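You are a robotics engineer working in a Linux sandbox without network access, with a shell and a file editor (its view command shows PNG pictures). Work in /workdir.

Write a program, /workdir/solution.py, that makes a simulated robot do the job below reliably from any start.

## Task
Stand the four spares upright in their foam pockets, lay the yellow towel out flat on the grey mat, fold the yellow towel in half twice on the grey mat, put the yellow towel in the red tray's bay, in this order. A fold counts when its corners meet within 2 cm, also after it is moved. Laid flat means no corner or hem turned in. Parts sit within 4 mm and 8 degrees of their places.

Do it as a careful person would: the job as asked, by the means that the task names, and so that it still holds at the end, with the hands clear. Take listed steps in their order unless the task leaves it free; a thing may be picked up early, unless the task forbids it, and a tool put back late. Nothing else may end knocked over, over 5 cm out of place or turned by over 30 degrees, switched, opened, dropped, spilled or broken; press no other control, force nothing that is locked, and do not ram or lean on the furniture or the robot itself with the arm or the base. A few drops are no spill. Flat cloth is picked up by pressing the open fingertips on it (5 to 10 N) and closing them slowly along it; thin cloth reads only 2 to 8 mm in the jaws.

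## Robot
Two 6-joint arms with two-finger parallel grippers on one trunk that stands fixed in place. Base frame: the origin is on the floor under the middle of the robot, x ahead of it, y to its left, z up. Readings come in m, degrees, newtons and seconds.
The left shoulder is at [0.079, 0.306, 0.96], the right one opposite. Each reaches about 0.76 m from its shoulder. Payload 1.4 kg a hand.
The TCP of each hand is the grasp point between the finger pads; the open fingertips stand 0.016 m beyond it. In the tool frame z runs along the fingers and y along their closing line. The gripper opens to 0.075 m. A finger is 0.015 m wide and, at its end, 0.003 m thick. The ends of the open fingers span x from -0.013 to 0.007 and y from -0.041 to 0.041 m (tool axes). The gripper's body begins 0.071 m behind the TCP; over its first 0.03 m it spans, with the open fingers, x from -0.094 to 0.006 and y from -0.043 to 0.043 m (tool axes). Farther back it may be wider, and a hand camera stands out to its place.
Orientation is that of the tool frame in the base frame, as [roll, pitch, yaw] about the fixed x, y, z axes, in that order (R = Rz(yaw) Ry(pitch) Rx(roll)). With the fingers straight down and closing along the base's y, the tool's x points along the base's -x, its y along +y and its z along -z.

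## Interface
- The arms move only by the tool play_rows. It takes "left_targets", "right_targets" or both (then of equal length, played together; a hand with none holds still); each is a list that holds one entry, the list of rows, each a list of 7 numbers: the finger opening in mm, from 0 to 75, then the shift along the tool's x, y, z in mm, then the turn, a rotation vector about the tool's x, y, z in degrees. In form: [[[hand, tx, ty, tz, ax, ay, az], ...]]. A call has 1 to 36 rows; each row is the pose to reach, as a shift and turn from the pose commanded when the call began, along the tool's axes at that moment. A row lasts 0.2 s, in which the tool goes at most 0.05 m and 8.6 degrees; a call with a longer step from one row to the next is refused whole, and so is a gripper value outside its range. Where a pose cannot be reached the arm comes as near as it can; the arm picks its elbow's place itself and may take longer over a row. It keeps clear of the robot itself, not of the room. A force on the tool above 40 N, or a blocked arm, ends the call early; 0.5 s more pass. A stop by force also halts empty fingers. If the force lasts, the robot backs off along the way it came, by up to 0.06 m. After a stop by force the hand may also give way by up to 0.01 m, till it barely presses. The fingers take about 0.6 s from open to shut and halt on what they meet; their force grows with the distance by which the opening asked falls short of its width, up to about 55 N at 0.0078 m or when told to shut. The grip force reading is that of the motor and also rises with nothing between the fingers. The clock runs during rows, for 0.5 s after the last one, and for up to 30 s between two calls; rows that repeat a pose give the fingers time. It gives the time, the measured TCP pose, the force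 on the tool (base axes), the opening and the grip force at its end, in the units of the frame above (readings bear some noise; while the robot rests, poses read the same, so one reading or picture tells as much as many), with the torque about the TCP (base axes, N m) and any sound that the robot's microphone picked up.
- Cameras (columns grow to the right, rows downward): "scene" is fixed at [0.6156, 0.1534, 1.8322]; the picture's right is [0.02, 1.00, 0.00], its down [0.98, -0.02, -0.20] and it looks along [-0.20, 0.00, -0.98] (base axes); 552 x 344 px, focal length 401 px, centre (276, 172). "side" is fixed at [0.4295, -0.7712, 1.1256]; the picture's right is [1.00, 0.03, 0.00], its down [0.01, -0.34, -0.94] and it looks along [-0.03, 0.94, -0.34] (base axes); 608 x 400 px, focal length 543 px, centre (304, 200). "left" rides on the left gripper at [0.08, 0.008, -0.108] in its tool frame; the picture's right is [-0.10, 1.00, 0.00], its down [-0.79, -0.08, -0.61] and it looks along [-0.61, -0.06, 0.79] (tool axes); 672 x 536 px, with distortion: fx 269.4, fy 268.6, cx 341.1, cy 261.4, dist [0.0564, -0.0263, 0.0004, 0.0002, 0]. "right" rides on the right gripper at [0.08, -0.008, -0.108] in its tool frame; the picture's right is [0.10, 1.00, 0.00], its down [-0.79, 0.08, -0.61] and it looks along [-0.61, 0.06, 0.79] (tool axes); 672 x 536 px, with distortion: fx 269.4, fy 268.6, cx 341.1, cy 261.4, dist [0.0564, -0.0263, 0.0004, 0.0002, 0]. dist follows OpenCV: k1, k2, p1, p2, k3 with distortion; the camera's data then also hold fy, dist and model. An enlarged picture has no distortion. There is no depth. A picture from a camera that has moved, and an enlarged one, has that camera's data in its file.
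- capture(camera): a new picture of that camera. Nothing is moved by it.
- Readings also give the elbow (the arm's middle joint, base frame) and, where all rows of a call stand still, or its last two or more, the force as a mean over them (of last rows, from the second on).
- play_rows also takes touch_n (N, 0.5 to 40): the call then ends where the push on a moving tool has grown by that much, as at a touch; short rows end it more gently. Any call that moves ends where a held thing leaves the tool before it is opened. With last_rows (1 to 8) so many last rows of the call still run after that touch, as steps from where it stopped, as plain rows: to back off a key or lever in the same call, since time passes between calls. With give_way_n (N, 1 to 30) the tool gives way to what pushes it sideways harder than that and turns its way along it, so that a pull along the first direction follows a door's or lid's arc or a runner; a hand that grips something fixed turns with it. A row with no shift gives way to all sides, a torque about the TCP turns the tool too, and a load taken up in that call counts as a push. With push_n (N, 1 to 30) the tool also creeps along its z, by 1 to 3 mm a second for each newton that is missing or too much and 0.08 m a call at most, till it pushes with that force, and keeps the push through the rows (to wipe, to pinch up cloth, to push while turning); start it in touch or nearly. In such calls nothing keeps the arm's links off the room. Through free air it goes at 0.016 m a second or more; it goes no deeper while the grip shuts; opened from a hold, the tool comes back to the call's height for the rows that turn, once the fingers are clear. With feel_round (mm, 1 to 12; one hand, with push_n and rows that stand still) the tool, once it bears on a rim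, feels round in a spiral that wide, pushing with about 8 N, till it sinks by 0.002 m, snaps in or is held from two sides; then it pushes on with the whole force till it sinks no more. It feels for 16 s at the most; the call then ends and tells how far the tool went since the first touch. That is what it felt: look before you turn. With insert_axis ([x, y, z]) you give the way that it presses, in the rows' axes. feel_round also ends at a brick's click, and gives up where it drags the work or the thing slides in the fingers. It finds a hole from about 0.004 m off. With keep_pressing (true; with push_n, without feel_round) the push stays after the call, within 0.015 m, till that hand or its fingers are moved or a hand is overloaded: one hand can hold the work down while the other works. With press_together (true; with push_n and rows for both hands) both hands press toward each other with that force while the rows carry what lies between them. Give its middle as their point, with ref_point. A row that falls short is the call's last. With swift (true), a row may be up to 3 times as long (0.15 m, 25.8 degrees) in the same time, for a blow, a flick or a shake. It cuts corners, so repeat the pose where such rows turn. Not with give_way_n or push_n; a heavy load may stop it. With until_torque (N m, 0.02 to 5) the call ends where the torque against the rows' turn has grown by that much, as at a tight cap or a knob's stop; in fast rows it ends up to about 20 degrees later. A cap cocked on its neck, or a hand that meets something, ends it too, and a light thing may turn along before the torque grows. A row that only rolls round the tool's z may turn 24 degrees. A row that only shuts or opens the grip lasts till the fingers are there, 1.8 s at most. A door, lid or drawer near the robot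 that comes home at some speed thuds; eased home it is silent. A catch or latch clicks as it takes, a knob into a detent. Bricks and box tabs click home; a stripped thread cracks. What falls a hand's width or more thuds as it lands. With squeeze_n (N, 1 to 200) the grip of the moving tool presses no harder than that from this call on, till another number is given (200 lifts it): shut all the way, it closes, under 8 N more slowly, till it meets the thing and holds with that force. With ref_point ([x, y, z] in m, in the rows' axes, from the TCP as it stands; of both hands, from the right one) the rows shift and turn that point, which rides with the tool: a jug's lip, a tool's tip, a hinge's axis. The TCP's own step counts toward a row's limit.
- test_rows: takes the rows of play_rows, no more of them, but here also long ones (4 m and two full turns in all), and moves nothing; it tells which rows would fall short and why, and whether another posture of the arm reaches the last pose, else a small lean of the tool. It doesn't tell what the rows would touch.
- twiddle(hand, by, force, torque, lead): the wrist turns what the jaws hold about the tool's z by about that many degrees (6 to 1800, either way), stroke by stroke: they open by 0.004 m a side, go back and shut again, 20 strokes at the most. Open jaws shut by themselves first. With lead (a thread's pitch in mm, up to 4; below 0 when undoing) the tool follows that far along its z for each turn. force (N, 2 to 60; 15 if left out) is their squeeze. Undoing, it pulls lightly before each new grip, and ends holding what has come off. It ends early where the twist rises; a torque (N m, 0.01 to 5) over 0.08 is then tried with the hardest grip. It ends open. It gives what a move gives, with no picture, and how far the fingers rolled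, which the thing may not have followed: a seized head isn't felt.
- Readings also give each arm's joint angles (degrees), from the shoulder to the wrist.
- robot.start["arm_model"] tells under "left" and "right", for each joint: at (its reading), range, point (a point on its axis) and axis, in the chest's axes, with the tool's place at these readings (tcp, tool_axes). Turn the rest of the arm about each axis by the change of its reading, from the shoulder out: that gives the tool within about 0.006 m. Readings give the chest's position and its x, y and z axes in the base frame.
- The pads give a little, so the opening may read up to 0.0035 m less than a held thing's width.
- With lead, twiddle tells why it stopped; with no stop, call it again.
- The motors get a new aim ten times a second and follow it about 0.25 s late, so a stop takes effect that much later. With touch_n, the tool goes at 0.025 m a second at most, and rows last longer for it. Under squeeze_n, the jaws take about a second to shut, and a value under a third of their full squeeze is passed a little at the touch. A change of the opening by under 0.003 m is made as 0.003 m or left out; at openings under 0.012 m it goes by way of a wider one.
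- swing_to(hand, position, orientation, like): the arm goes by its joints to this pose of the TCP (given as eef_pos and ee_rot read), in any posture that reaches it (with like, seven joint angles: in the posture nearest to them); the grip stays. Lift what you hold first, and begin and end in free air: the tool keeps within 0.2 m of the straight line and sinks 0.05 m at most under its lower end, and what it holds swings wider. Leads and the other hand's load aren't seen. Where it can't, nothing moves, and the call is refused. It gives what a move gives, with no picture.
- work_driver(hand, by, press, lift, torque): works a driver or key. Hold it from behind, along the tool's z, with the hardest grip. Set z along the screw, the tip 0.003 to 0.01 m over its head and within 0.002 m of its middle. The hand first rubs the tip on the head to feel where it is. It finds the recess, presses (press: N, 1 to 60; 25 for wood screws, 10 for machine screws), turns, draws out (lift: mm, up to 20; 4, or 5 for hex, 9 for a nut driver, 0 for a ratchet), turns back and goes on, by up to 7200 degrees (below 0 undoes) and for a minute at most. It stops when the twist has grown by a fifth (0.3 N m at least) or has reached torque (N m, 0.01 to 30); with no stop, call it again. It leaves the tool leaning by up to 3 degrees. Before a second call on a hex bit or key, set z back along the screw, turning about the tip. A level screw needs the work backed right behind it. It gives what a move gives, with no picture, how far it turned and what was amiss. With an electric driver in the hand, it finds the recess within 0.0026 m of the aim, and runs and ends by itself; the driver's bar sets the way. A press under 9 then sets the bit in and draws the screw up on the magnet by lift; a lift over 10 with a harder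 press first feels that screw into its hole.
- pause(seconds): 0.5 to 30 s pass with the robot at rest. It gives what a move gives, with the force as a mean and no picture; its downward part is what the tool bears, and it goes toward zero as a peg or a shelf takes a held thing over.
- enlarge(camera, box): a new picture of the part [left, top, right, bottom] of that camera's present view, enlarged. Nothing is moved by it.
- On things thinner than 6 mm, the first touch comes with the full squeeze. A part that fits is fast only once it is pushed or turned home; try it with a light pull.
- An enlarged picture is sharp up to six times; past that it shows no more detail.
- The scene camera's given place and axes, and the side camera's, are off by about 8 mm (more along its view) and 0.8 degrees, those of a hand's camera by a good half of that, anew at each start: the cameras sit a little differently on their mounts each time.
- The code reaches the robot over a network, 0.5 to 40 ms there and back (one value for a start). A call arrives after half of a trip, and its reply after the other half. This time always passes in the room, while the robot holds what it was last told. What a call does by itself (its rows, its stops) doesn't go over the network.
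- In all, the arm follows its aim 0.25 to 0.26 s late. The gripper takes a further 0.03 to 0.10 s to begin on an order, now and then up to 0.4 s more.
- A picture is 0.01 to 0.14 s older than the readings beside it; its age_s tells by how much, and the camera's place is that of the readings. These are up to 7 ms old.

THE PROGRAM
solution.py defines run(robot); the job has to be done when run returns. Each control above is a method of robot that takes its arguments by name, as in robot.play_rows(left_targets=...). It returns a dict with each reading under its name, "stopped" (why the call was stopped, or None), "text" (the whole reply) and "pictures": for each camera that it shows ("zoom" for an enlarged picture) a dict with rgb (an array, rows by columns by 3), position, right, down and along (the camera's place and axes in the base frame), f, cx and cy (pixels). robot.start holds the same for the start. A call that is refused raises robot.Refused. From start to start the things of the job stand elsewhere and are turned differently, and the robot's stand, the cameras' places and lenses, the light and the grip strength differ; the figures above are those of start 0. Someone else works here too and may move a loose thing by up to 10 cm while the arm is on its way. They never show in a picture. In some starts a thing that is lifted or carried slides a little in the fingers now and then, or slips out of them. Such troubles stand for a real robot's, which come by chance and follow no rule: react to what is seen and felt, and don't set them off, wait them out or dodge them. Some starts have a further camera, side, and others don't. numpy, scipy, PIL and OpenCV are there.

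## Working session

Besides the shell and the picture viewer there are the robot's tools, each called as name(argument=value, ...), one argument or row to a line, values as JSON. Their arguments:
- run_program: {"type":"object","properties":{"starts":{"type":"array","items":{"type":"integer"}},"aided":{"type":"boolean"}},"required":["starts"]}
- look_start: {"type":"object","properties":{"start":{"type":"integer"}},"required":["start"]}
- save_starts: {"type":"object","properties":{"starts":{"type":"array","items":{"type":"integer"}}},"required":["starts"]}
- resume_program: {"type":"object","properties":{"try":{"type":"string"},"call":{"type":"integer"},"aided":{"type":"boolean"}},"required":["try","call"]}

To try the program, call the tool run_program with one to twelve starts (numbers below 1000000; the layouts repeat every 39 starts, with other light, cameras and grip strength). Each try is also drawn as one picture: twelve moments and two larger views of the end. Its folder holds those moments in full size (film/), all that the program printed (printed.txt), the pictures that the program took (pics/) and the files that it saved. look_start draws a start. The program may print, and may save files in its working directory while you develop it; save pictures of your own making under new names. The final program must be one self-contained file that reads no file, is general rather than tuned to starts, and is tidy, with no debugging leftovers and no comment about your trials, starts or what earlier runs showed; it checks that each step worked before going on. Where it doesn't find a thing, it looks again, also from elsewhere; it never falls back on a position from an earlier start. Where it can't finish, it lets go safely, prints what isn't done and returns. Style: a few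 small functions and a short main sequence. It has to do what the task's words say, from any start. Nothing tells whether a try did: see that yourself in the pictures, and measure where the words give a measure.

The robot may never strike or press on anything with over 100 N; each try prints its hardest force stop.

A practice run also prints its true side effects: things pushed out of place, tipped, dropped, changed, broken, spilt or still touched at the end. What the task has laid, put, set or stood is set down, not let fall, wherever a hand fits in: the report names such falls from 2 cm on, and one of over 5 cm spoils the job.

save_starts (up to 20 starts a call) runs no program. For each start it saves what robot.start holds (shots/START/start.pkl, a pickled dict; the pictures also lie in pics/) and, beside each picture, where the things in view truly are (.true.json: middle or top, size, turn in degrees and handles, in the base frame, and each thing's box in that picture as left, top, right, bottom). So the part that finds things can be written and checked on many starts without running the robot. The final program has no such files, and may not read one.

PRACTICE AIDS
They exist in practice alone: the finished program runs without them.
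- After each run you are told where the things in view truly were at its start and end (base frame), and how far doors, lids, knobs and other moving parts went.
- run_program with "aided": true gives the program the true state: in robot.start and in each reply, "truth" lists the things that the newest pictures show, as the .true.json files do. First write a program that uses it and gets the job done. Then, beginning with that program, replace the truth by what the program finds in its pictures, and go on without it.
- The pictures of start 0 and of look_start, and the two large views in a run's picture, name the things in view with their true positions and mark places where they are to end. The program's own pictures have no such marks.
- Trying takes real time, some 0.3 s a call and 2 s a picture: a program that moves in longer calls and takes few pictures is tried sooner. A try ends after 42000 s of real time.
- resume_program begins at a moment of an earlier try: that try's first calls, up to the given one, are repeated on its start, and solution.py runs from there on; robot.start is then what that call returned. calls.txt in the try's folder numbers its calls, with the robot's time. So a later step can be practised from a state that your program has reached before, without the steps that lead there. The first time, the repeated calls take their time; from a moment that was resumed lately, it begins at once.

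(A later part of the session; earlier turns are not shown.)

```bash
cd /workdir; ls; ls src dev; wc -l src/*.py; cat solution.py; cat dev/aid.py
```

```text
dev
mont.py
pics
runs
shots
solution.py
src
start0
v
dev:
__pycache__
aid.py
an1.py
an2.py
an3.py
an4.py
an5.py
bundle.py
cases.py
corner.py
crop.py
ctx.sh
ed.py
exp_stow.py
fake.py
fl.sh
fl2.py
head.py
kin.py
lg.sh
lib.py
mot.py
old_towel.py
poses.pkl
show.py
src_012
src_013
src_015
src_017
src_018
src_021
src_023
src_025
src_026
src_027
src_028
t1.py
t10.py
t11.py
t12.py
t13.py
t14.py
t15.py
t16.py
t17.py
t18.py
t19.py
t2.py
t20.py
t21.py
t22.py
t23.py
t24.py
t25.py
t26.py
t27.py
t28.py
t29.py
t3.py
t30.py
t31.py
t32.py
t33.py
t34.py
t35.py
t36.py
t37.py
t38.py
t39.py
t4.py
t40.py
t41.py
t42.py
t43.py
t44.py
t45.py
t46.py
t47.py
t48.py
t49.py
t5.py
t50.py
t51.py
t52.py
t53.py
t54.py
t55.py
t56.py
t57.py
t58.py
t59.py
t6.py
t60.py
t61.py
t62.py
t7.py
t8.py
t9.py
top.py
vis0.py
zoomv.py

src:
a_base.py
b_sight.py
c_arm.py
d_room.py
e_spare_sight.py
f_spare_plans.py
g_spare_moves.py
h_outline.py
i_cloth.py
j_towel.py
k_folds.py
l_main.py
   130 src/a_base.py
   230 src/b_sight.py
   378 src/c_arm.py
    64 src/d_room.py
   222 src/e_spare_sight.py
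   140 src/f_spare_plans.py
   275 src/g_spare_moves.py
   103 src/h_outline.py
   217 src/i_cloth.py
   183 src/j_towel.py
   110 src/k_folds.py
    96 src/l_main.py
  2148 total
import glob, traceback
for _f in sorted(glob.glob('/workdir/src/[a-z]_*.py'))+['/workdir/dev/aid.py']: exec(compile(open(_f).read(),_f,'exec'))
_run=run; _next=next_step; FORCE=[]
def next_step(rig, outline, steps, covered):
    step=_next(rig, outline, steps, covered)
    if FORCE and steps[-1] and steps[-1].__name__==FORCE[0]:
        note('FORCED', steps[-1].__name__, step and step.__name__); FORCE.append(FORCE.pop(0)); return spread_towel
    return step
def run(robot):
    global LIMIT
    LIMIT=700; k=which(robot)
    note('WALL',time.ctime(),k,P)
    try:
        if k in (8,11,20,23,25,14):
            FORCE[:]=['stow','fold_across'][::1 if k in (8,20,25) else -1]
            rig=Rig(robot); rig.get_bearings(); survey(rig); put_towel_away(rig)
        else: _run(robot)
    except Exception: note('END',traceback.format_exc())
    note('END',time.ctime())
LOOKS=False
def which(robot):
    import glob,json
    p=robot.start['pictures']; f=p.get('scene',p.get('zoom'))['position']
    for d in glob.glob('/workdir/shots/*/pics/000_scene.json'):
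        if np.allclose(json.load(open(d))['position'],f,atol=1e-4): return int(d.split('/')[3])
def to_bench(rig,P):
    M=np.array(rig.truth['grey mat']['top']); return rig.bench.mat.centre+(np.array(P)-M)@rig.bench.mat.axes.T
def report(rig,o):
    b=o.box(); s=f"box {(b.size*1000).round()} at {((b.centre-rig.bench.mat.centre)[:2]*1000).round()} yaw {np.degrees(b.yaw):.1f} area {o.area/np.prod(TOWEL_SIZE):.3f}"
    t=getattr(rig,'truth',{}).get('yellow towel')
    if t:
        C=to_bench(rig,t['own_corners']); s+=f" TRUE {np.round((C-rig.bench.mat.centre)*1000).astype(int).tolist()} open {t['lies_open']} d01,12,23,30,02,13={[round(1000*norm((C[i]-C[j])[:2])) for i,j in ((0,1),(1,2),(2,3),(3,0),(0,2),(1,3))]}"
    note('TOWEL',rig.kept,rig.t,s)
def rel(rig,p): return np.round((p-rig.bench.mat.centre)*1000).astype(int).tolist()
def glance(rig,tag):
    rig.call('enlarge',camera='scene',box=[0,0,*rig.scene['rgb'].shape[1::-1]])
    t=getattr(rig,'truth',{}).get('yellow towel')
    if t: note('GLANCE',tag,rig.t,rel(rig,to_bench(rig,t['own_corners'])),{h:(rel(rig,a.pose[0]),a.width) for h,a in rig.arm.items() if a.opening==0})
def true_part(rig,name):
    t=rig.truth[name]; return to_bench(rig,t['centre']),t
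LIMIT=600; TRIALS=4; MIN_TRIALS=1; RNG=np.random.default_rng(); P=dict(gap=.007,press=7.0,push=3.0,scoop=.44,loose=.001,tab1={'left':.0195,'right':.0155},shear=.006,short1={'left':-.002,'right':.0115},away=((.004,.007),(.008,.016),(.016,.035),(.016,.06)),wide=.03,tolerance=.016,reach1=.235,arch1=((.2,.5),(.5,.48),(.78,.3),(.93,.15)),lean1=.5,end1=.011,
  inset2=.062,tab2=.030,short2=.015,aside2=0.005,reach2=.33,arch2=((.2,.3),(.5,.5),(.75,.38),(.93,.14)),lean2=.95,end2=.019,
  inset3=.028,tab3=.040,undo=.005,lean3=.78,goal3=0.008,lifting=((.2,.36),(.45,.8),(.55,1.38)),laying=((.95,1.38),(.95,1.05),(.85,.88),(.5,.58),(.1,.24),(0,.12)),pat=.024,patn=4.0,under=.012,excess=.022,fill=.86)
TN={'crimp box':'crimp box','flux jar':'flux jar','solder reel':'small solder reel','capacitor':'white run capacitor'}
def tell(rig,tag,spare=None):
    for s in [spare] if spare else rig.spares:
        t=getattr(rig,'truth',{}).get(TN[s.name]); line=f"{tag} {s.name} t={rig.t} "
        if s.pose: line+=f"at {s.pose[0].round(3)} tilt {np.degrees(tilt(s.pose[1][:,2])):.1f} seat {((s.pose[0]-s.seat(rig.bench.foam.pose)[0])*1000).round(1)} {s.seated}"
        else: line+='NOT FOUND'
        if t and 'grey mat' in rig.truth:
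            c=to_bench(rig,t['centre']); line+=f" | true tilt {t['tilt']} foot {t['foot_top_z'][0]}"
            line+=f" err {((s.pose[0]+s.pose[1][:,2]*(.003 if s.name=='capacitor' else 0)-c)*1000).round(1)}" if s.pose else f" at {c}"
        note('SPARE',line)
def trial_report(move,foam,toe,way,before,n):
    s,a=move.spare,move.arm; off,R=compose(inverse(s.seat(foam)),s.pose); w=move.target[1]@unit(toe); t=getattr(move.rig,'truth',{}).get(TN[s.name],{})
    note('TRIAL',s.name.split()[-1],'ok' if s.is_sunk(foam) else 'BAD',f"true {t.get('foot_top_z',[0])[0]} {t.get('tilt')} sq {s.squeeze} dirtool {np.degrees(bearing(a.pose[1].T@w)):.0f} dirout {np.degrees((bearing(w)-bearing(a.pose[0]-a.base)+np.pi)%(2*np.pi)-np.pi):.0f} n {n} dz {1000*(a.pose[0]-way[-1][0])[2]:.1f} off {(off*1000).round(1)} tilt {np.degrees(tilt(R[:,2])):.1f} yaw {np.degrees(np.arcsin(R[0,1])):.1f} slip {np.degrees(norm(angle_of(before[1].T@move.grasp[1])[:2])):.1f}")
def revive(robot,run,n):
    """A rig for a resumed try, from the n-th kept view of that run."""
    k=pickle.load(open(glob.glob(f'/workdir/runs/{run}/v{n:03d}_*.pkl')[0],'rb')); now=robot.start; r=copy.copy(robot)
    class R:
        start=pickle.load(open(f"/workdir/shots/{run.split('start')[1]}/start.pkl",'rb'))
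        def __getattr__(s,name): return getattr(robot,name)
    rig=Rig(R()); B=rig.bench=Bench.__new__(Bench); B.eye=k['bench']['eye']; rig.kept=n; rig.truth=k['truth']; rig.t=k['t']
    for name in ('mat','tray','board'): setattr(B,name,Rect(*k['bench'][name]))
    v=View(rig.scene,B.eye); B.grey=v.find_grey(B.mat.centre,0.42)
    for h,a in rig.arm.items():
        a.error=k['arms'][h]['error']; a.true=Chain(a.start,h,a.error[:12]); a.doubt=spread([.005]*6,[.002]*3,[.002]*3,[.0005]*3,[.002]*3)
    rig.call('pause',seconds=0.5)
    for h,a in rig.arm.items():
        p,Rm=a.command=raised(a.reading,0.005); a.opening=a.width
        rig.call('swing_to',hand=h,position=(p-FINGERTIP*Rm[:,2]).tolist(),like=a.angles,orientation=Rotation.from_matrix(Rm).as_euler('xyz',degrees=True).tolist()); a.aim=a.pose; a.q_seen=a.q
    rig.terrain=Terrain(B,rig.spares); return rig
VARIANTS=[]
def inspect(rig,last,outline):
    t=getattr(rig,'truth',{}).get('yellow towel')
    if t and last in (fold_away,fold_across,turn_bundle,stow):
        C=to_bench(rig,t['own_corners']); D=[norm((a-b)[:2]) for a,b in itertools.combinations(C,2)]
        note('SPREAD',last.__name__,rig.kept,[round(1000*d) for d in sorted(D)][:2 if max(D)>.15 else 6],{k:P[k] for k in (VARIANTS[0] if VARIANTS else ())})
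    if last is fold_away and VARIANTS: VARIANTS.append(VARIANTS.pop(0)); P.update(VARIANTS[0])
def measured(rig,corner,layers,seen,points):
    t=getattr(rig,'truth',{}).get('yellow towel'); true=None
    if t:
        C=sorted(to_bench(rig,t['own_corners']),key=lambda p:norm(p-corner))[:layers]; true=round(1000*max(norm((a-b)[:2]) for a in C for b in C))
    note('MISFIT',rig.kept,layers,'true',true,'seen',round(1000*seen),'with covered',round(1000*max(norm((p-q)[:2]) for p in points for q in points)),rel(rig,np.array(points)))
```

```bash
cd /workdir; cat src/a_base.py src/b_sight.py src/c_arm.py
```

```text
"""Stands four spares in their foam pockets, then spreads, folds and stows the yellow towel."""
import contextlib
import copy
import functools
import itertools

import cv2
import numpy as np
from scipy import ndimage
from scipy.optimize import lsq_linear
from scipy.spatial.transform import Rotation
import pickle, time  #dbg
LOG = []  #dbg
def note(*words):  #dbg
    if not LOG: LOG.append(open('log.txt', 'a', buffering=1)); np.set_printoptions(precision=4, suppress=True, linewidth=220)  #dbg
    print(*words, file=LOG[0])  #dbg

HANDS = ("left", "right")
SIDE, OTHER = {"left": 1, "right": -1}, {"left": "right", "right": "left"}
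X, Y, Z = np.eye(3)

# Sizes in metres.
TABLE, TABLE_SIZE, TABLE_SHIFT = 0.735, (0.58, 1.2), 0.05
MAT_SIZE = (0.45, 0.70)
TRAY_SIZE, TRAY_RIM = (0.36, 0.23), TABLE + 0.030
BAY_SIZE, BAY_SHIFT, BAY_FLOOR = (0.27, 0.224), 0.042, TABLE + 0.004
FOAM_SIZE, FOAM_SHIFT, FOAM_TOP, POCKET_FLOOR = (0.084, 0.224), -0.135, TABLE + 0.020, TABLE + 0.006
BOARD_SIZE, BOARD_TOP = (0.32, 0.13), TABLE + 0.009
DECK_SIZE, DECK_TOP, TRAVEL = (0.35, 0.88), 0.865, 0.91
FINGERTIP = 0.016

PATIENCE = 1000  # seconds after which the towel is not begun anew


class Trouble(Exception):
    """A step could not be done."""


# ---------------------------------------------------------------- geometry

def norm(v):
    return float(np.linalg.norm(v))


def first(items):
    return items[0]


def unit(v):
    return np.asarray(v, float) / max(norm(v), 1e-9)


def turn(vector):
    return cv2.Rodrigues(np.asarray(vector, float))[0]


def angle_of(R):
    return Rotation.from_matrix(R).as_rotvec()


def aligned(a, b):
    """The least turn that brings direction a to direction b."""
    return turn(unit(np.cross(a, b)) * np.arctan2(norm(np.cross(a, b)), a @ b))


def heading(yaw):
    return np.array([np.cos(yaw), np.sin(yaw), 0.0])


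def bearing(v):
    return float(np.arctan2(v[1], v[0]))


def at_height(p, z):
    return np.array([p[0], p[1], z], float)


def tilt(axis):
    return float(np.arccos(np.clip(axis[2], -1, 1)))


def compose(a, b):
    """Pose b, which is given in the frame of pose a, in the base frame."""
    return a[0] + a[1] @ b[0], a[1] @ b[1]


def inverse(pose):
    return -pose[1].T @ pose[0], pose[1].T


def placed(pose, points):
    return pose[0] + points @ pose[1].T


def raised(pose, height):
    return pose[0] + height * Z, pose[1]


def shifted(pose, change, pivot):
    """A pose moved by change[:3] and turned about the pivot by change[3:]."""
    Q = turn(change[3:])
    return pivot + change[:3] + Q @ (pose[0] - pivot), Q @ pose[1]


def hand_down(closing, pitch=0.0):
    """The tool with its fingers down and closing along a level line, pitched about that line."""
    y = unit(at_height(closing, 0))
    return turn(-y * pitch) @ np.c_[np.cross(y, -Z), y, -Z]


class Rect:
    """A level rectangle; its first axis points along yaw."""

    def __init__(self, centre, yaw, size):
        self.centre, self.yaw, self.size = np.array(centre, float), yaw, np.array(size, float)
        self.axes = turn(Z * yaw)
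        self.pose = self.centre, self.axes

    def point(self, a, b, up=0.0):
        return self.centre + self.axes @ [a, b, up]

    def local(self, points):
        return (np.asarray(points) - self.centre) @ self.axes

    def outside(self, points):
        """How far points lie beyond the outline; negative inside."""
        return (np.abs(self.local(points)[..., :2]) - self.size / 2).max(-1)

    def corners(self):
        return np.array([self.point(*self.size * signs / 2) for signs in ((-1, -1), (1, -1), (1, 1), (-1, 1))])


# ---------------------------------------------------------------- pictures

GREY, DARK, WHITE, WOOD, RED, PALE, YELLOW, AMBER, GREEN, NAVY, BLUE, UNSEEN = (1 << i for i in range(12))
DULL, ANY = GREY | DARK | WHITE, UNSEEN - 1


class View:
    """A picture with its camera, and a colour class for each pixel."""

    def __init__(self, picture, pose=None):
        self.picture, self.rgb = picture, picture["rgb"].astype(np.float32)
        self.pose = pose or self.stated_pose(picture)
        self.focal = np.array([picture["f"], picture.get("fy", picture["f"])])
        self.middle = np.array([picture["cx"], picture["cy"]]) - 0.5
        self.dist = np.array(picture.get("dist", np.zeros(5)), float)
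        self.limit = np.array(self.rgb.shape[1::-1]) - 1

    @staticmethod
    def stated_pose(picture):
        u, _, v = np.linalg.svd(np.c_[picture["right"], picture["down"], picture["along"]])
        return np.array(picture["position"], float), u @ v

    def project(self, points, pose=None):
        eye, R = pose or self.pose
        P = (np.asarray(points, float) - eye) @ R
        flat = np.clip(P[..., :2] / np.maximum(P[..., 2:], 1e-6), -3, 3)
        x, y = flat[..., 0], flat[..., 1]
        r = np.minimum(x * x + y * y, 2.8)
        k1, k2, p1, p2, _ = self.dist
        g = 1 + k1 * r + k2 * r * r
        bent = [x * g + 2 * p1 * x * y + p2 * (r + 2 * x * x), y * g + p1 * (r + 2 * y * y) + 2 * p2 * x * y]
        return np.stack(bent, -1) * self.focal + self.middle

    def rays(self, pixels):
        K = np.array([[self.focal[0], 0, self.middle[0]], [0, self.focal[1], self.middle[1]], [0, 0, 1]])
        flat = cv2.undistortPoints(np.asarray(pixels, float).reshape(-1, 1, 2), K, self.dist).reshape(-1, 2)
        return np.c_[flat, np.ones(len(flat))] @ self.pose[1].T

    def on_level(self, pixels, z):
        rays = self.rays(pixels)
        return self.pose[0] + rays * ((z - self.pose[0][2]) / rays[:, 2])[:, None]

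    def holds(self, pixels, margin=0):
        return ((pixels >= margin) & (pixels <= self.limit - margin)).all(-1)

    def sample(self, image, pixels):
        at = np.asarray(pixels, np.float32)
        grid = at.reshape(-1, at.shape[-2], 2)
        values = cv2.remap(image, grid[..., 0], grid[..., 1], cv2.INTER_LINEAR, borderMode=cv2.BORDER_REPLICATE)
        return values.reshape(at.shape[:-1] + image.shape[2:])

    def classes_at(self, pixels):
        i = np.clip(np.rint(pixels), 0, self.limit).astype(int)
        return np.where(self.holds(pixels), self.classes[i[..., 1], i[..., 0]], UNSEEN)

    def share(self, rect, colours):
        """How much of a rectangle shows in these colours."""
        points = placed(rect.pose, level_grid(0 * Z, rect.size, 0.005))
        return np.mean(self.classes_at(self.project(points)) & colours > 0)

    def tones(self):
        light = np.log(cv2.GaussianBlur(self.rgb, (0, 0), 0.8) + 4)
        return np.dstack([light[..., 0] - light[..., 1], light[..., 2] - light[..., 1], light[..., 1]])

    def find_grey(self, centre, size):
        """The tone of the mat, which is sought in a square round the centre."""
        pixels = self.project(level_grid(centre, (size, size), 0.016).reshape(-1, 3))
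        seen = self.sample(self.tones(), pixels)[self.holds(pixels)]
        seen = seen[(np.abs(seen[:, 0] + 0.06) < 0.15) & (seen[:, 1] > -0.08) & (seen[:, 1] < 0.4)]
        if len(seen) < 10:
            raise Trouble("the mat is not in view")
        return np.median(seen[seen[:, 2] > np.percentile(seen[:, 2], 90) - 0.45], 0)

    def classify(self, grey):
        """Sorts the pixels by their colour relative to that of the mat."""
        self.grey, self.tone = grey, self.tones() - np.float32(grey)
        red, blue, bright = self.tone.transpose(2, 0, 1)
        rules = {RED: (red > 0.5) & (blue > -0.5) & (bright + red > -1.2), YELLOW: (blue < -0.6) & (red > 0.05),
                 AMBER: (blue < -0.47) & (red > 0.25), GREEN: (red < -0.45) & (blue < -0.25),
                 BLUE: (blue > 0.3) & (blue + 0.55 * red > 0.21) | (blue > 0.42),
                 NAVY: (blue > 0.18) & (red < -0.13), DARK: bright < -0.8, PALE: (red < -0.06) & (blue < -0.05),
                 WOOD: (blue < -0.19) & (red > 0.04), WHITE: (blue < 0.25 * (bright - 0.3).clip(-0.2)) & (red < 0.14)}
        self.classes = np.select(list(rules.values()), list(rules), GREY).astype(np.int16)
        return self

    def edge_offsets(self, pixels, normals, inner, outer, reach):
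        """How far along each normal the picture changes from the inner colours to the outer ones.

        Where the outer colours include the inner ones, it has to get brighter."""
        steps = np.arange(-reach - 4, reach + 5)
        probes = pixels[:, None] + steps[None, :, None] * normals[:, None]
        classes, colours = self.classes_at(probes), self.sample(self.rgb, probes)
        before, after = classes & inner[:, None] > 0, classes & outer[:, None] > 0
        slope = np.zeros(classes.shape)
        slope[:, 1:-1] = np.linalg.norm(colours[:, 2:] - colours[:, :-2], axis=2)
        score = slope / (1 + (steps / (0.7 * reach + 1)) ** 2)
        score[:, 4:-4] *= before[:, 1:-7] & before[:, 2:-6] & after[:, 6:-2] & after[:, 7:-1]
        score[:, 1:-1] *= (inner & ~outer > 0)[:, None] | (colours[:, 2:, 1] > colours[:, :-2, 1])
        rows, peak = np.arange(len(pixels)), score[:, 4:-4].argmax(1) + 4
        a, b, c = (slope[rows, peak + k] for k in (-1, 0, 1))
        return steps[peak] + np.clip(0.5 * (a - c) / np.minimum(a - 2 * b + c, -1e-3), -1, 1), score[rows, peak] > 3


def level_grid(centre, size, step):
    a, b = (np.arange(-s / 2, s / 2 + 1e-6, step) for s in size)
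    return centre + np.stack(np.meshgrid(a, b, [0], indexing="ij"), -1)[:, :, 0]


def outline(rect, inner, outer, eye=None, heights=(TABLE,) * 4, step=0.008):
    """Edge samples of a rectangle: rows of point, step to the next, inner and outer colours.

    With an eye, the sides that face it are taken at these heights."""
    rows, corners = [], rect.corners()
    for a, b, height in zip(corners, np.roll(corners, -1, 0), heights):
        points = np.linspace(a, b, round(norm(b - a) / step + 0.1))[1:-1]
        if eye is not None and (eye - a) @ np.cross(b - a, Z) > 0:
            points[:, 2] = height
        rows.append(np.c_[points, np.tile([*(points[1] - points[0]), inner, outer], (len(points), 1))])
    return np.vstack(rows)


def tray_edges(tray, eye, step=0.008):
    foam = Rect(at_height(tray.point(FOAM_SHIFT, 0), FOAM_TOP), tray.yaw, FOAM_SIZE)
    return np.vstack([outline(tray, RED, DULL | WOOD, eye, step=step),
                      outline(foam, DULL, RED, eye, (TRAY_RIM, BAY_FLOOR, TRAY_RIM, TRAY_RIM), step)])


def fit_edges(view, model, prior, reaches):
    """Finds the parameters with which model(parameters), a camera pose and edge samples, fits the view.

    Returns them with their covariance and the indices of the samples that agree."""
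    x, stiffness = np.zeros(len(prior)), np.linalg.inv(prior)
    for reach in reaches:
        pose, edges = model(x)
        pixels = view.project(edges[:, :3], pose)
        along = view.project(edges[:, :3] + 0.1 * edges[:, 3:6], pose) - pixels
        normals = along[:, ::-1] * [-1, 1] / np.linalg.norm(along, axis=1, keepdims=True).clip(1e-9)
        offsets, found = view.edge_offsets(pixels, normals, *edges[:, 6:].T.astype(int), reach)
        nudged = (model(x + d) for d in np.eye(len(x)) * 1e-6)
        moves = [((view.project(e[:, :3], p) - pixels) * normals).sum(1) / 1e-6 for p, e in nudged]
        misfit, J, step = -offsets[found], np.transpose(moves)[found], np.zeros(len(x))
        for share in (0.5, 0.35, 0.25, 0.18, 0.18):
            error, scale = misfit + J @ step, max(0.6, reach * share)
            weight = 1 / (2 * scale * (1 + (error / scale) ** 2)) ** 2
            H = J.T @ (J * weight[:, None]) + stiffness
            step -= np.linalg.solve(H, J.T @ (weight * error) + stiffness @ (x + step))
        x = x + step
    return x, np.linalg.inv(H), np.flatnonzero(found)[np.abs(misfit + J @ step) < 0.4 * reach]


def spread(*sigmas):
    return np.diag(np.hstack(sigmas).astype(float) ** 2)


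def find_rect(view, size, z, own, around):
    """The rectangle of this size, in front of the robot, that best holds its own colours within the others."""
    step, rim = 0.005, 7
    centre = np.array([0.45, 0.1, z])
    cells = np.rint(np.array(size) / step).astype(int)
    best = -np.inf, None
    for yaw in np.radians(np.arange(-60, 61, 3)):
        grid = centre + level_grid(np.zeros(3), (1.4, 1.4), step) @ turn(Z * yaw).T
        classes = view.classes_at(view.project(grid))
        score = ((classes & own > 0).astype(np.float32) - (classes & around > 0)) * (grid[..., 0] > 0.17)
        inside, ringed = (cv2.boxFilter(score, -1, tuple((cells + k)[::-1].tolist()), normalize=False,
                                        borderType=cv2.BORDER_CONSTANT) for k in (0, 2 * rim))
        total = inside - (ringed - inside).clip(0) - 0.7 * (ringed - inside).clip(max=0)
        peak = np.unravel_index(total.argmax(), total.shape)
        if total[peak] > best[0]:
            best = total[peak], Rect(grid[peak], yaw, size)
    return best[1]


class Bench:
    """Where the mat, the tray and the board lie, and where the scene camera truly is."""

    def __init__(self, picture):
        view = View(picture)
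        view.classify(view.find_grey([0.45, 0.1, TABLE], 0.5))
        self.mat = find_rect(view, MAT_SIZE, TABLE, GREY, WOOD)
        self.grey = view.classify(view.find_grey(self.mat.centre, 0.42)).grey
        self.eye = view.pose
        self.find_loose(view)
        self.refine(view, camera=1.0)

    def follow(self, view):
        """Finds the tray and the board anew if a scene view no longer shows them where they were."""
        strange = (view.share(self.bay, WOOD | GREY) > 0.1, view.share(self.board, WOOD | GREY) > 0.15,
                   view.share(self.foam, RED | WOOD) > 0.15)
        if any(strange):
            note("MOVED", strange)  #dbg
            self.find_loose(view)
        self.refine(view, camera=0.01)

    def find_loose(self, view):
        bay = find_rect(view, np.add(BAY_SIZE, 0.006), TRAY_RIM - 0.012, RED, DULL | WOOD)
        self.tray = Rect(at_height(bay.point(-BAY_SHIFT, 0), TRAY_RIM), bay.yaw, TRAY_SIZE)
        self.board = find_rect(view, BOARD_SIZE, BOARD_TOP, PALE, GREY | WOOD)

    @property
    def table(self):
        return Rect(self.mat.point(TABLE_SHIFT, 0), self.mat.yaw, TABLE_SIZE)

    @property
    def foam(self):
        return Rect(at_height(self.tray.point(FOAM_SHIFT, 0), FOAM_TOP), self.tray.yaw, FOAM_SIZE)

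    @property
    def bay(self):
        return Rect(at_height(self.tray.point(BAY_SHIFT, 0), BAY_FLOOR), self.tray.yaw, BAY_SIZE)

    def edges(self, eye, rects=None):
        mat, tray, board = rects or (self.mat, self.tray, self.board)
        return np.vstack([outline(mat, DULL, WOOD), outline(board, PALE | WHITE, GREY | DARK | WOOD),
                          tray_edges(tray, eye)])

    def refine(self, view, camera):
        def guess(x):
            rects = [Rect(r.centre + [a, b, 0], r.yaw + c, r.size)
                     for r, (a, b, c) in zip((self.mat, self.tray, self.board), x[6:].reshape(3, 3))]
            return shifted(self.eye, x[:6], self.eye[0]), rects

        def model(x):
< truncated lines 356-481 >
...tated_pose(picture), self.reading
        mount = R.T @ (eye - p), R.T @ axes
        mount = shifted(mount, self.error[12:], mount[0])
        (p, R), J = self.true.pose(self.q)
        eye = p + R @ mount[0]
        slopes = np.c_[lever(eye - p) @ J, lever(eye - self.base), np.kron(np.eye(2), R)]
        return (eye, R @ mount[1]), slopes

    def finger_offset(self, pictures):
        """How far from their stated place, in tool axes, the pictures show the ends of the open fingers."""
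        view, (p, R) = View(pictures[-1]), self.reading
        light = cv2.GaussianBlur(np.float32([picture["rgb"] for picture in pictures]).max((0, 3)), (0, 0), 0.5)
        ends = np.array([p + R @ [0.007, side * (self.width / 2 + 0.0015), 0] for side in (-1, 1)])
        patch, found = np.stack(np.meshgrid(np.arange(-30, 30, 0.25), np.arange(-26, 36, 0.25)), -1), []
        for pixel in view.project(ends):
            values = view.sample(light, pixel + patch)
            blobs = ndimage.label(values < np.percentile(values, [4, 50]).mean())[0]
            rows, columns = np.nonzero(blobs == np.bincount(blobs[-1], blobs[-1] > 0).argmax())
            found.append(pixel + [patch[0, columns[rows < rows.min() + 6], 0].mean(), patch[rows.min(), 0, 1]])
        a, b = view.rays(found)
        depths = np.linalg.lstsq(np.c_[-a, b], ends[1] - ends[0], rcond=None)[0]
        return R.T @ (view.pose[0] + np.c_[a, b] @ depths / 2 - ends.mean(0))

    def learn_fingers(self, offset):
        slopes = np.c_[np.zeros((3, 12)), -lever(np.array([-0.075, 0, 0.124]))[:3]]
        left_over = spread([0.0006] * 3)
        self.learn(slopes, slopes @ self.doubt @ slopes.T + left_over, offset - slopes @ self.error, left_over)

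    def learn(self, slopes, prior, change, left_over):
        """Kalman update from a fit that began with this prior and ended at change with left_over doubt."""
        gain = self.doubt @ slopes.T @ np.linalg.inv(prior)
        self.error = self.error + gain @ change
        self.doubt = self.doubt - gain @ (prior - left_over) @ gain.T
        self.true = Chain(self.start, self.hand, self.error[:12])
        self.pose = self.true.pose(self.q)[0]


def lever(arm):
    """How a small shift and turn about a pivot move a point at this distance from it."""
    return np.block([[np.eye(3), np.cross(np.eye(3), arm).T], [np.zeros((3, 3)), np.eye(3)]])


def between(a, b, share):
    return a[0] + (b[0] - a[0]) * share, a[1] @ turn(angle_of(a[1].T @ b[1]) * share)


def around(base, a, b, share):
    """A point on the way from a to b that swings round the base."""
    start, end = (complex(*(p - base)[:2]) for p in (a, b))
    swung = np.angle(start) + share * np.angle(end / start)
    reach = abs(start) + share * (abs(end) - abs(start))
    return at_height(base + reach * heading(swung), a[2] + share * (b[2] - a[2]))


def rows_needed(a, b):
    return max(norm(b[0] - a[0]) / 0.046, norm(angle_of(a[1].T @ b[1])) / 0.146)


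class Rig:
    """The robot: moves both arms in the frame of the bench, and takes located pictures."""

    def __init__(self, robot):
        self.robot, self.t = robot, 0.0
        self.arm = {hand: Arm(robot.start, hand) for hand in HANDS}
        self.scene = robot.start["pictures"]["scene"]
        self.bench, self.terrain, self.spares, self.missed = None, None, make_spares(), []

    def call(self, control, **arguments):
        try:
            reply = getattr(self.robot, control)(**arguments)
        except self.robot.Refused as refusal:
            raise Trouble(f"the robot refused {control}: {refusal}") from refusal
        if "left_eef_pos" in reply:
            for arm in self.arm.values():
                arm.read(reply)
                if reply.get("stopped"):
                    arm.command, arm.strain = arm.reading, np.zeros(6)
        self.last = reply  #dbg
        self.t = reply.get("t", self.t)
        if "truth" in reply: self.truth = {**getattr(self, "truth", {}), **{t["name"]: t for t in reply["truth"]}}  #dbg
        return reply

    def play(self, paths, openings=None, forces=None, **options):
        """Follows joint paths of equal length."""
        count = len(next(iter(paths.values())))
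        plans, rows = {}, {hand: [] for hand in paths}
        for hand, path in paths.items():
            arm = self.arm[hand]
            push = np.broadcast_to((forces or {}).get(hand, 0.0), (count, 3))
            plans[hand] = [arm.command] + arm.commands(path, push)
            arm.aim = arm.true.pose(path[-1])[0]
        for i in range(count):
            parts = int(max(rows_needed(*plan[i:i + 2]) for plan in plans.values())) + 1
            for hand, plan in plans.items():
                opening = openings[hand][i] if openings else self.arm[hand].opening
                rows[hand] += [(between(*plan[i:i + 2], (k + 1) / parts), opening) for k in range(parts)]
        while rows[hand]:
            turned = [max(norm(self.arm[h].row(*rows[h][k])[4:]) for h in rows) for k in range(len(rows[hand]))]
            length = min(36, np.argmax(np.r_[turned, 180] > 165))
            self.send({h: r[:length] for h, r in rows.items()}, **options)
            rows = {h: r[length:] for h, r in rows.items()}
        for hand in paths: a = self.arm[hand]; note(f"   t={self.t} {hand} p={a.pose[0]} e={np.round((a.pose[0] - a.aim[0]) * 1000, 1)} r={np.degrees(angle_of(a.pose[1] @ a.aim[1].T)).round(1)} tilt={np.degrees(tilt(-a.pose[1][:, 2])):.0f} F={a.force} w={a.width} g={a.squeeze} dq={np.degrees(a.q - paths[hand][-1]).round(1)}")  #dbg

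    def send(self, rows, **options):
        """Plays one call of poses with openings, and makes sure that it ran to its end."""
        targets = {hand + "_targets": [[self.arm[hand].row(*row) for row in rows[hand]]] for hand in rows}
        reply = self.call("play_rows", **targets, **options)
        short = any("out of reach" in key for key in reply)
        for hand, (*_, (pose, opening)) in rows.items():
            arm = self.arm[hand]
            arm.opening = opening
            if short:
                self.regain(hand)
            elif not reply["stopped"]:
                arm.command = pose
            elif "left the tool" not in reply["stopped"]:
                arm.blocked.append(arm.aim)
            arm.stuck = short
        if short or reply["stopped"]:
            note("SHORT" if short else "STOP", self.t, reply["stopped"], [v for k, v in reply.items() if "out of reach" in k])  #dbg
            raise Trouble("a move was stopped" if reply["stopped"] else "an arm cannot go there")

    def regain(self, hand):
        """Commands a hand afresh, since a call that fell short leaves its last command unknown.

        If the hand cannot stay where it is, it goes a little up, and outward or to its own side."""
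        arm = self.arm[hand]
        (p, R), arm.command, arm.strain = arm.reading, arm.reading, np.zeros(6)
        angles = Rotation.from_matrix(R).as_euler("xyz", degrees=True).tolist()
        outward = unit(unit(at_height(p - arm.base, 0)) + X)
        for shift in (0.004 * Z, 0.03 * Z + 0.02 * outward, 0.03 * Z + 0.04 * SIDE[hand] * Y)[arm.stuck:]:
            with contextlib.suppress(Trouble):
                self.call("swing_to", hand=hand, position=(p + shift - FINGERTIP * R[:, 2]).tolist(),
                          orientation=angles, like=arm.angles)
                arm.command = p + shift, R
                note("   regained", shift)  #dbg
                break

    def move(self, ways, step=0.04, swing=False, opening=None, **options):
        """Takes each hand through its poses: along straight lines, or round its base with swing."""
        ways = {hand: way if isinstance(way, list) else [way] for hand, way in ways.items()}
        paths = {hand: [self.arm[hand].q] for hand in ways}
        legs = list(zip(*ways.values()))
        for goals in legs:
            ends = {}
            for hand, goal in zip(ways, goals):
                chain = self.arm[hand].true
                ends[hand] = [(q, chain.pose(q)[0]) for q in (paths[hand][-1], chain.solve(goal))]
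            length = max(max(norm(b[0] - a[0]) / step, np.abs(q1 - q0).max() / 0.14)
                         for (q0, a), (q1, b) in ends.values())
            shares = np.linspace(0, 1, int(length) + 2)[1:]
            if goals is legs[-1] and length * step > 0.012:
                shares = np.r_[shares[:-1], 1 - shares[0] * np.array([0.4, 0.12, 0])]
            for hand, ((q0, a), (q1, b)) in ends.items():
                chain = self.arm[hand].true
                for share in shares:
                    q, p = q0 + (q1 - q0) * share, a[0] + (b[0] - a[0]) * share
                    if swing:
                        p = around(self.arm[hand].base, a[0], b[0], share)
                    q = chain.solve((p, chain.pose(q)[0][1]), q, chain.safe)
                    paths[hand].append(self.arm[hand].off_the_wall(q))
        for hand in ways if opening is not None else ():
            self.arm[hand].opening = opening
        self.play({hand: path[1:] for hand, path in paths.items()}, **options)

    def travel(self, goals, height=TRAVEL, **options):
        """Goes up to a safe height, across, and down to the goals."""
        ways = {}
        for hand, (p, R) in goals.items():
            here, turned = self.arm[hand].pose
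            ways[hand] = [(at_height(here, max(here[2], height)), turned), (at_height(p, max(p[2], height)), R), (p, R)]
        legs = [k for k in range(3) if k == 1 or any(
            norm(way[k][0] - (way[1][0] if k else self.arm[hand].pose[0])) > 0.005 for hand, way in ways.items())]
        self.move({hand: [way[k] for k in legs] for hand, way in ways.items()}, 0.045, swing=True, **options)

    def settle(self, goals, tolerance):
        """Repeats the move for the hands that have not got there."""
        off = {hand: goal for hand, goal in goals.items() if norm(self.arm[hand].pose[0] - goal[0]) > tolerance}
        if off:
            self.move(off)

    def lift(self, hands, height, **options):
        self.move({h: (self.arm[h].pose[0] + height * Z, self.arm[h].aim[1]) for h in hands}, **options)

    def grip(self, hands, opening, **options):
        targets = {hand + "_targets": [[[opening * 1000] + [0.0] * 6]] for hand in hands}
        self.call("play_rows", **targets, **options)
        for hand in hands:
            self.arm[hand].opening = opening
        note("   grip", self.t, [(self.arm[h].width, self.arm[h].squeeze) for h in hands], self.last["stopped"])  #dbg

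    def park(self, hands=HANDS):
        """Swings the hands aside, out of the scene camera's view of the bench."""
        ways = {}
        for hand in hands:
            out = heading({"left": 1.33, "right": -0.26}[hand])
            goal = at_height(self.arm[hand].base + 0.22 * out, 0.98)
            if norm(self.arm[hand].pose[0] - goal) > 0.02:
                ways[hand] = goal, hand_down(np.cross(Z, out))
        if ways:
            self.travel(ways)

    def look(self, hand):
        """A picture from a hand, located on the bench by its edges; this also corrects the arm's model."""
        arm = self.arm[hand]
        picture = self.call("capture", camera=hand)["pictures"][hand]
        drift = min(1.0, np.abs(arm.q - arm.q_seen).max() / 0.5)
        arm.doubt, arm.q_seen = arm.doubt + drift * spread([0.004] * 6, [0.001] * 3, [0] * 9), arm.q
        pose, slopes = arm.camera(picture)
        prior = slopes @ arm.doubt @ slopes.T + spread([0.0005] * 3, [0.002] * 3)
        view, edges = View(picture, pose), self.bench.edges(pose[0])
        arm.grey = view.classify(view.find_grey(self.bench.mat.centre, 0.42) if arm.grey is None else arm.grey).grey
        reaches = (48, 32, 20, 12, 6, 3) if np.trace(prior[3:, 3:]) > 0.03 ** 2 else (16, 10, 6, 3)
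        change, left_over, agreeing = fit_edges(view, lambda x: (shifted(pose, x, pose[0]), edges), prior, reaches)
        before = arm.pose  #dbg
        if len(agreeing) >= 20:
            arm.learn(slopes, prior, change, left_over)
            view.pose = shifted(pose, change, pose[0])
        note("   look", hand, len(agreeing), "d", ((arm.pose[0] - before[0]) * 1000).round(1), np.degrees(change[3:]).round(1), "sd", (np.sqrt(np.diag(left_over))[:3] * 1000).round(1))  #dbg
        self.keep(picture, view, hand)  #dbg
        return view

    def get_bearings(self):
        """Finds the bench, and from above it where each hand and its fingertips truly are."""
        self.park()
        self.bench = Bench(self.call("capture", camera="scene")["pictures"]["scene"])
        for arm in self.arm.values():
            arm.leftmost = self.bench.table.corners()[2:, 1].min() - 0.05
        pictures = {hand: [] for hand in HANDS}
        for ahead, aside, up, twist in ((-0.1, 0.16, 0.2, 0.3), (-0.05, 0.15, 0.13, -0.3), (-0.08, 0.15, 0.11, 0.1)):
            middle = self.bench.mat.centre + [ahead, -0.03, up]
            self.move({h: (middle + SIDE[h] * aside * Y, hand_down(heading(np.pi / 2 - SIDE[h] * twist)))
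                       for h in HANDS}, 0.045, swing=True, opening=0.075)
            for hand in HANDS:
                pictures[hand].append(self.look(hand).picture)
        for hand, arm in self.arm.items():
            arm.learn_fingers(arm.finger_offset(pictures[hand]))
            note("FINGERS", hand, (arm.finger_offset(pictures[hand]) * 1000).round(1))  #dbg

    def enlarge(self, camera, view, centre, radius):
        """An enlarged picture of what a camera, located by this view, sees around a point."""
        pixels = view.project(centre + radius * np.r_[view.pose[1].T[:2], -view.pose[1].T[:2]])
        box = np.clip([pixels.min(0), pixels.max(0)], 0, view.limit + 1).round().astype(int)
        if (box[1] - box[0]).min() < 10:
            raise Trouble("a place is out of the camera's view")
        picture = self.call("enlarge", camera=camera, box=box.ravel().tolist())["pictures"]["zoom"]
        pose = view.pose[0], view.pose[1] @ View.stated_pose(view.picture)[1].T @ View.stated_pose(picture)[1]
        closer = View(picture, pose).classify(self.bench.grey if camera == "scene" else view.grey)
        self.keep(picture, closer, "zoom" if camera == "scene" else "near")  #dbg
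        return closer

    def overview(self, centre, radius):
        return self.enlarge("scene", View(self.scene, self.bench.eye), centre, radius)

    def keep(self, picture, view, tag):  #dbg
        self.kept = getattr(self, "kept", 0) + 1  #dbg
        pickle.dump(dict(picture=picture, pose=view.pose, grey=view.grey, spares={s.name: s.pose for s in self.spares}, bench=dict(eye=self.bench.eye, **{n: (r.centre, r.yaw, r.size) for n, r in vars(self.bench).items() if isinstance(r, Rect)}), t=self.t, truth=getattr(self, "truth", None), arms={h: dict(pose=a.pose, reading=a.reading, width=a.width, error=a.error) for h, a in self.arm.items()}), open(f"v{self.kept:03d}_{tag}.pkl", "wb"))  #dbg
        note("   view", self.kept, tag)  #dbg
```

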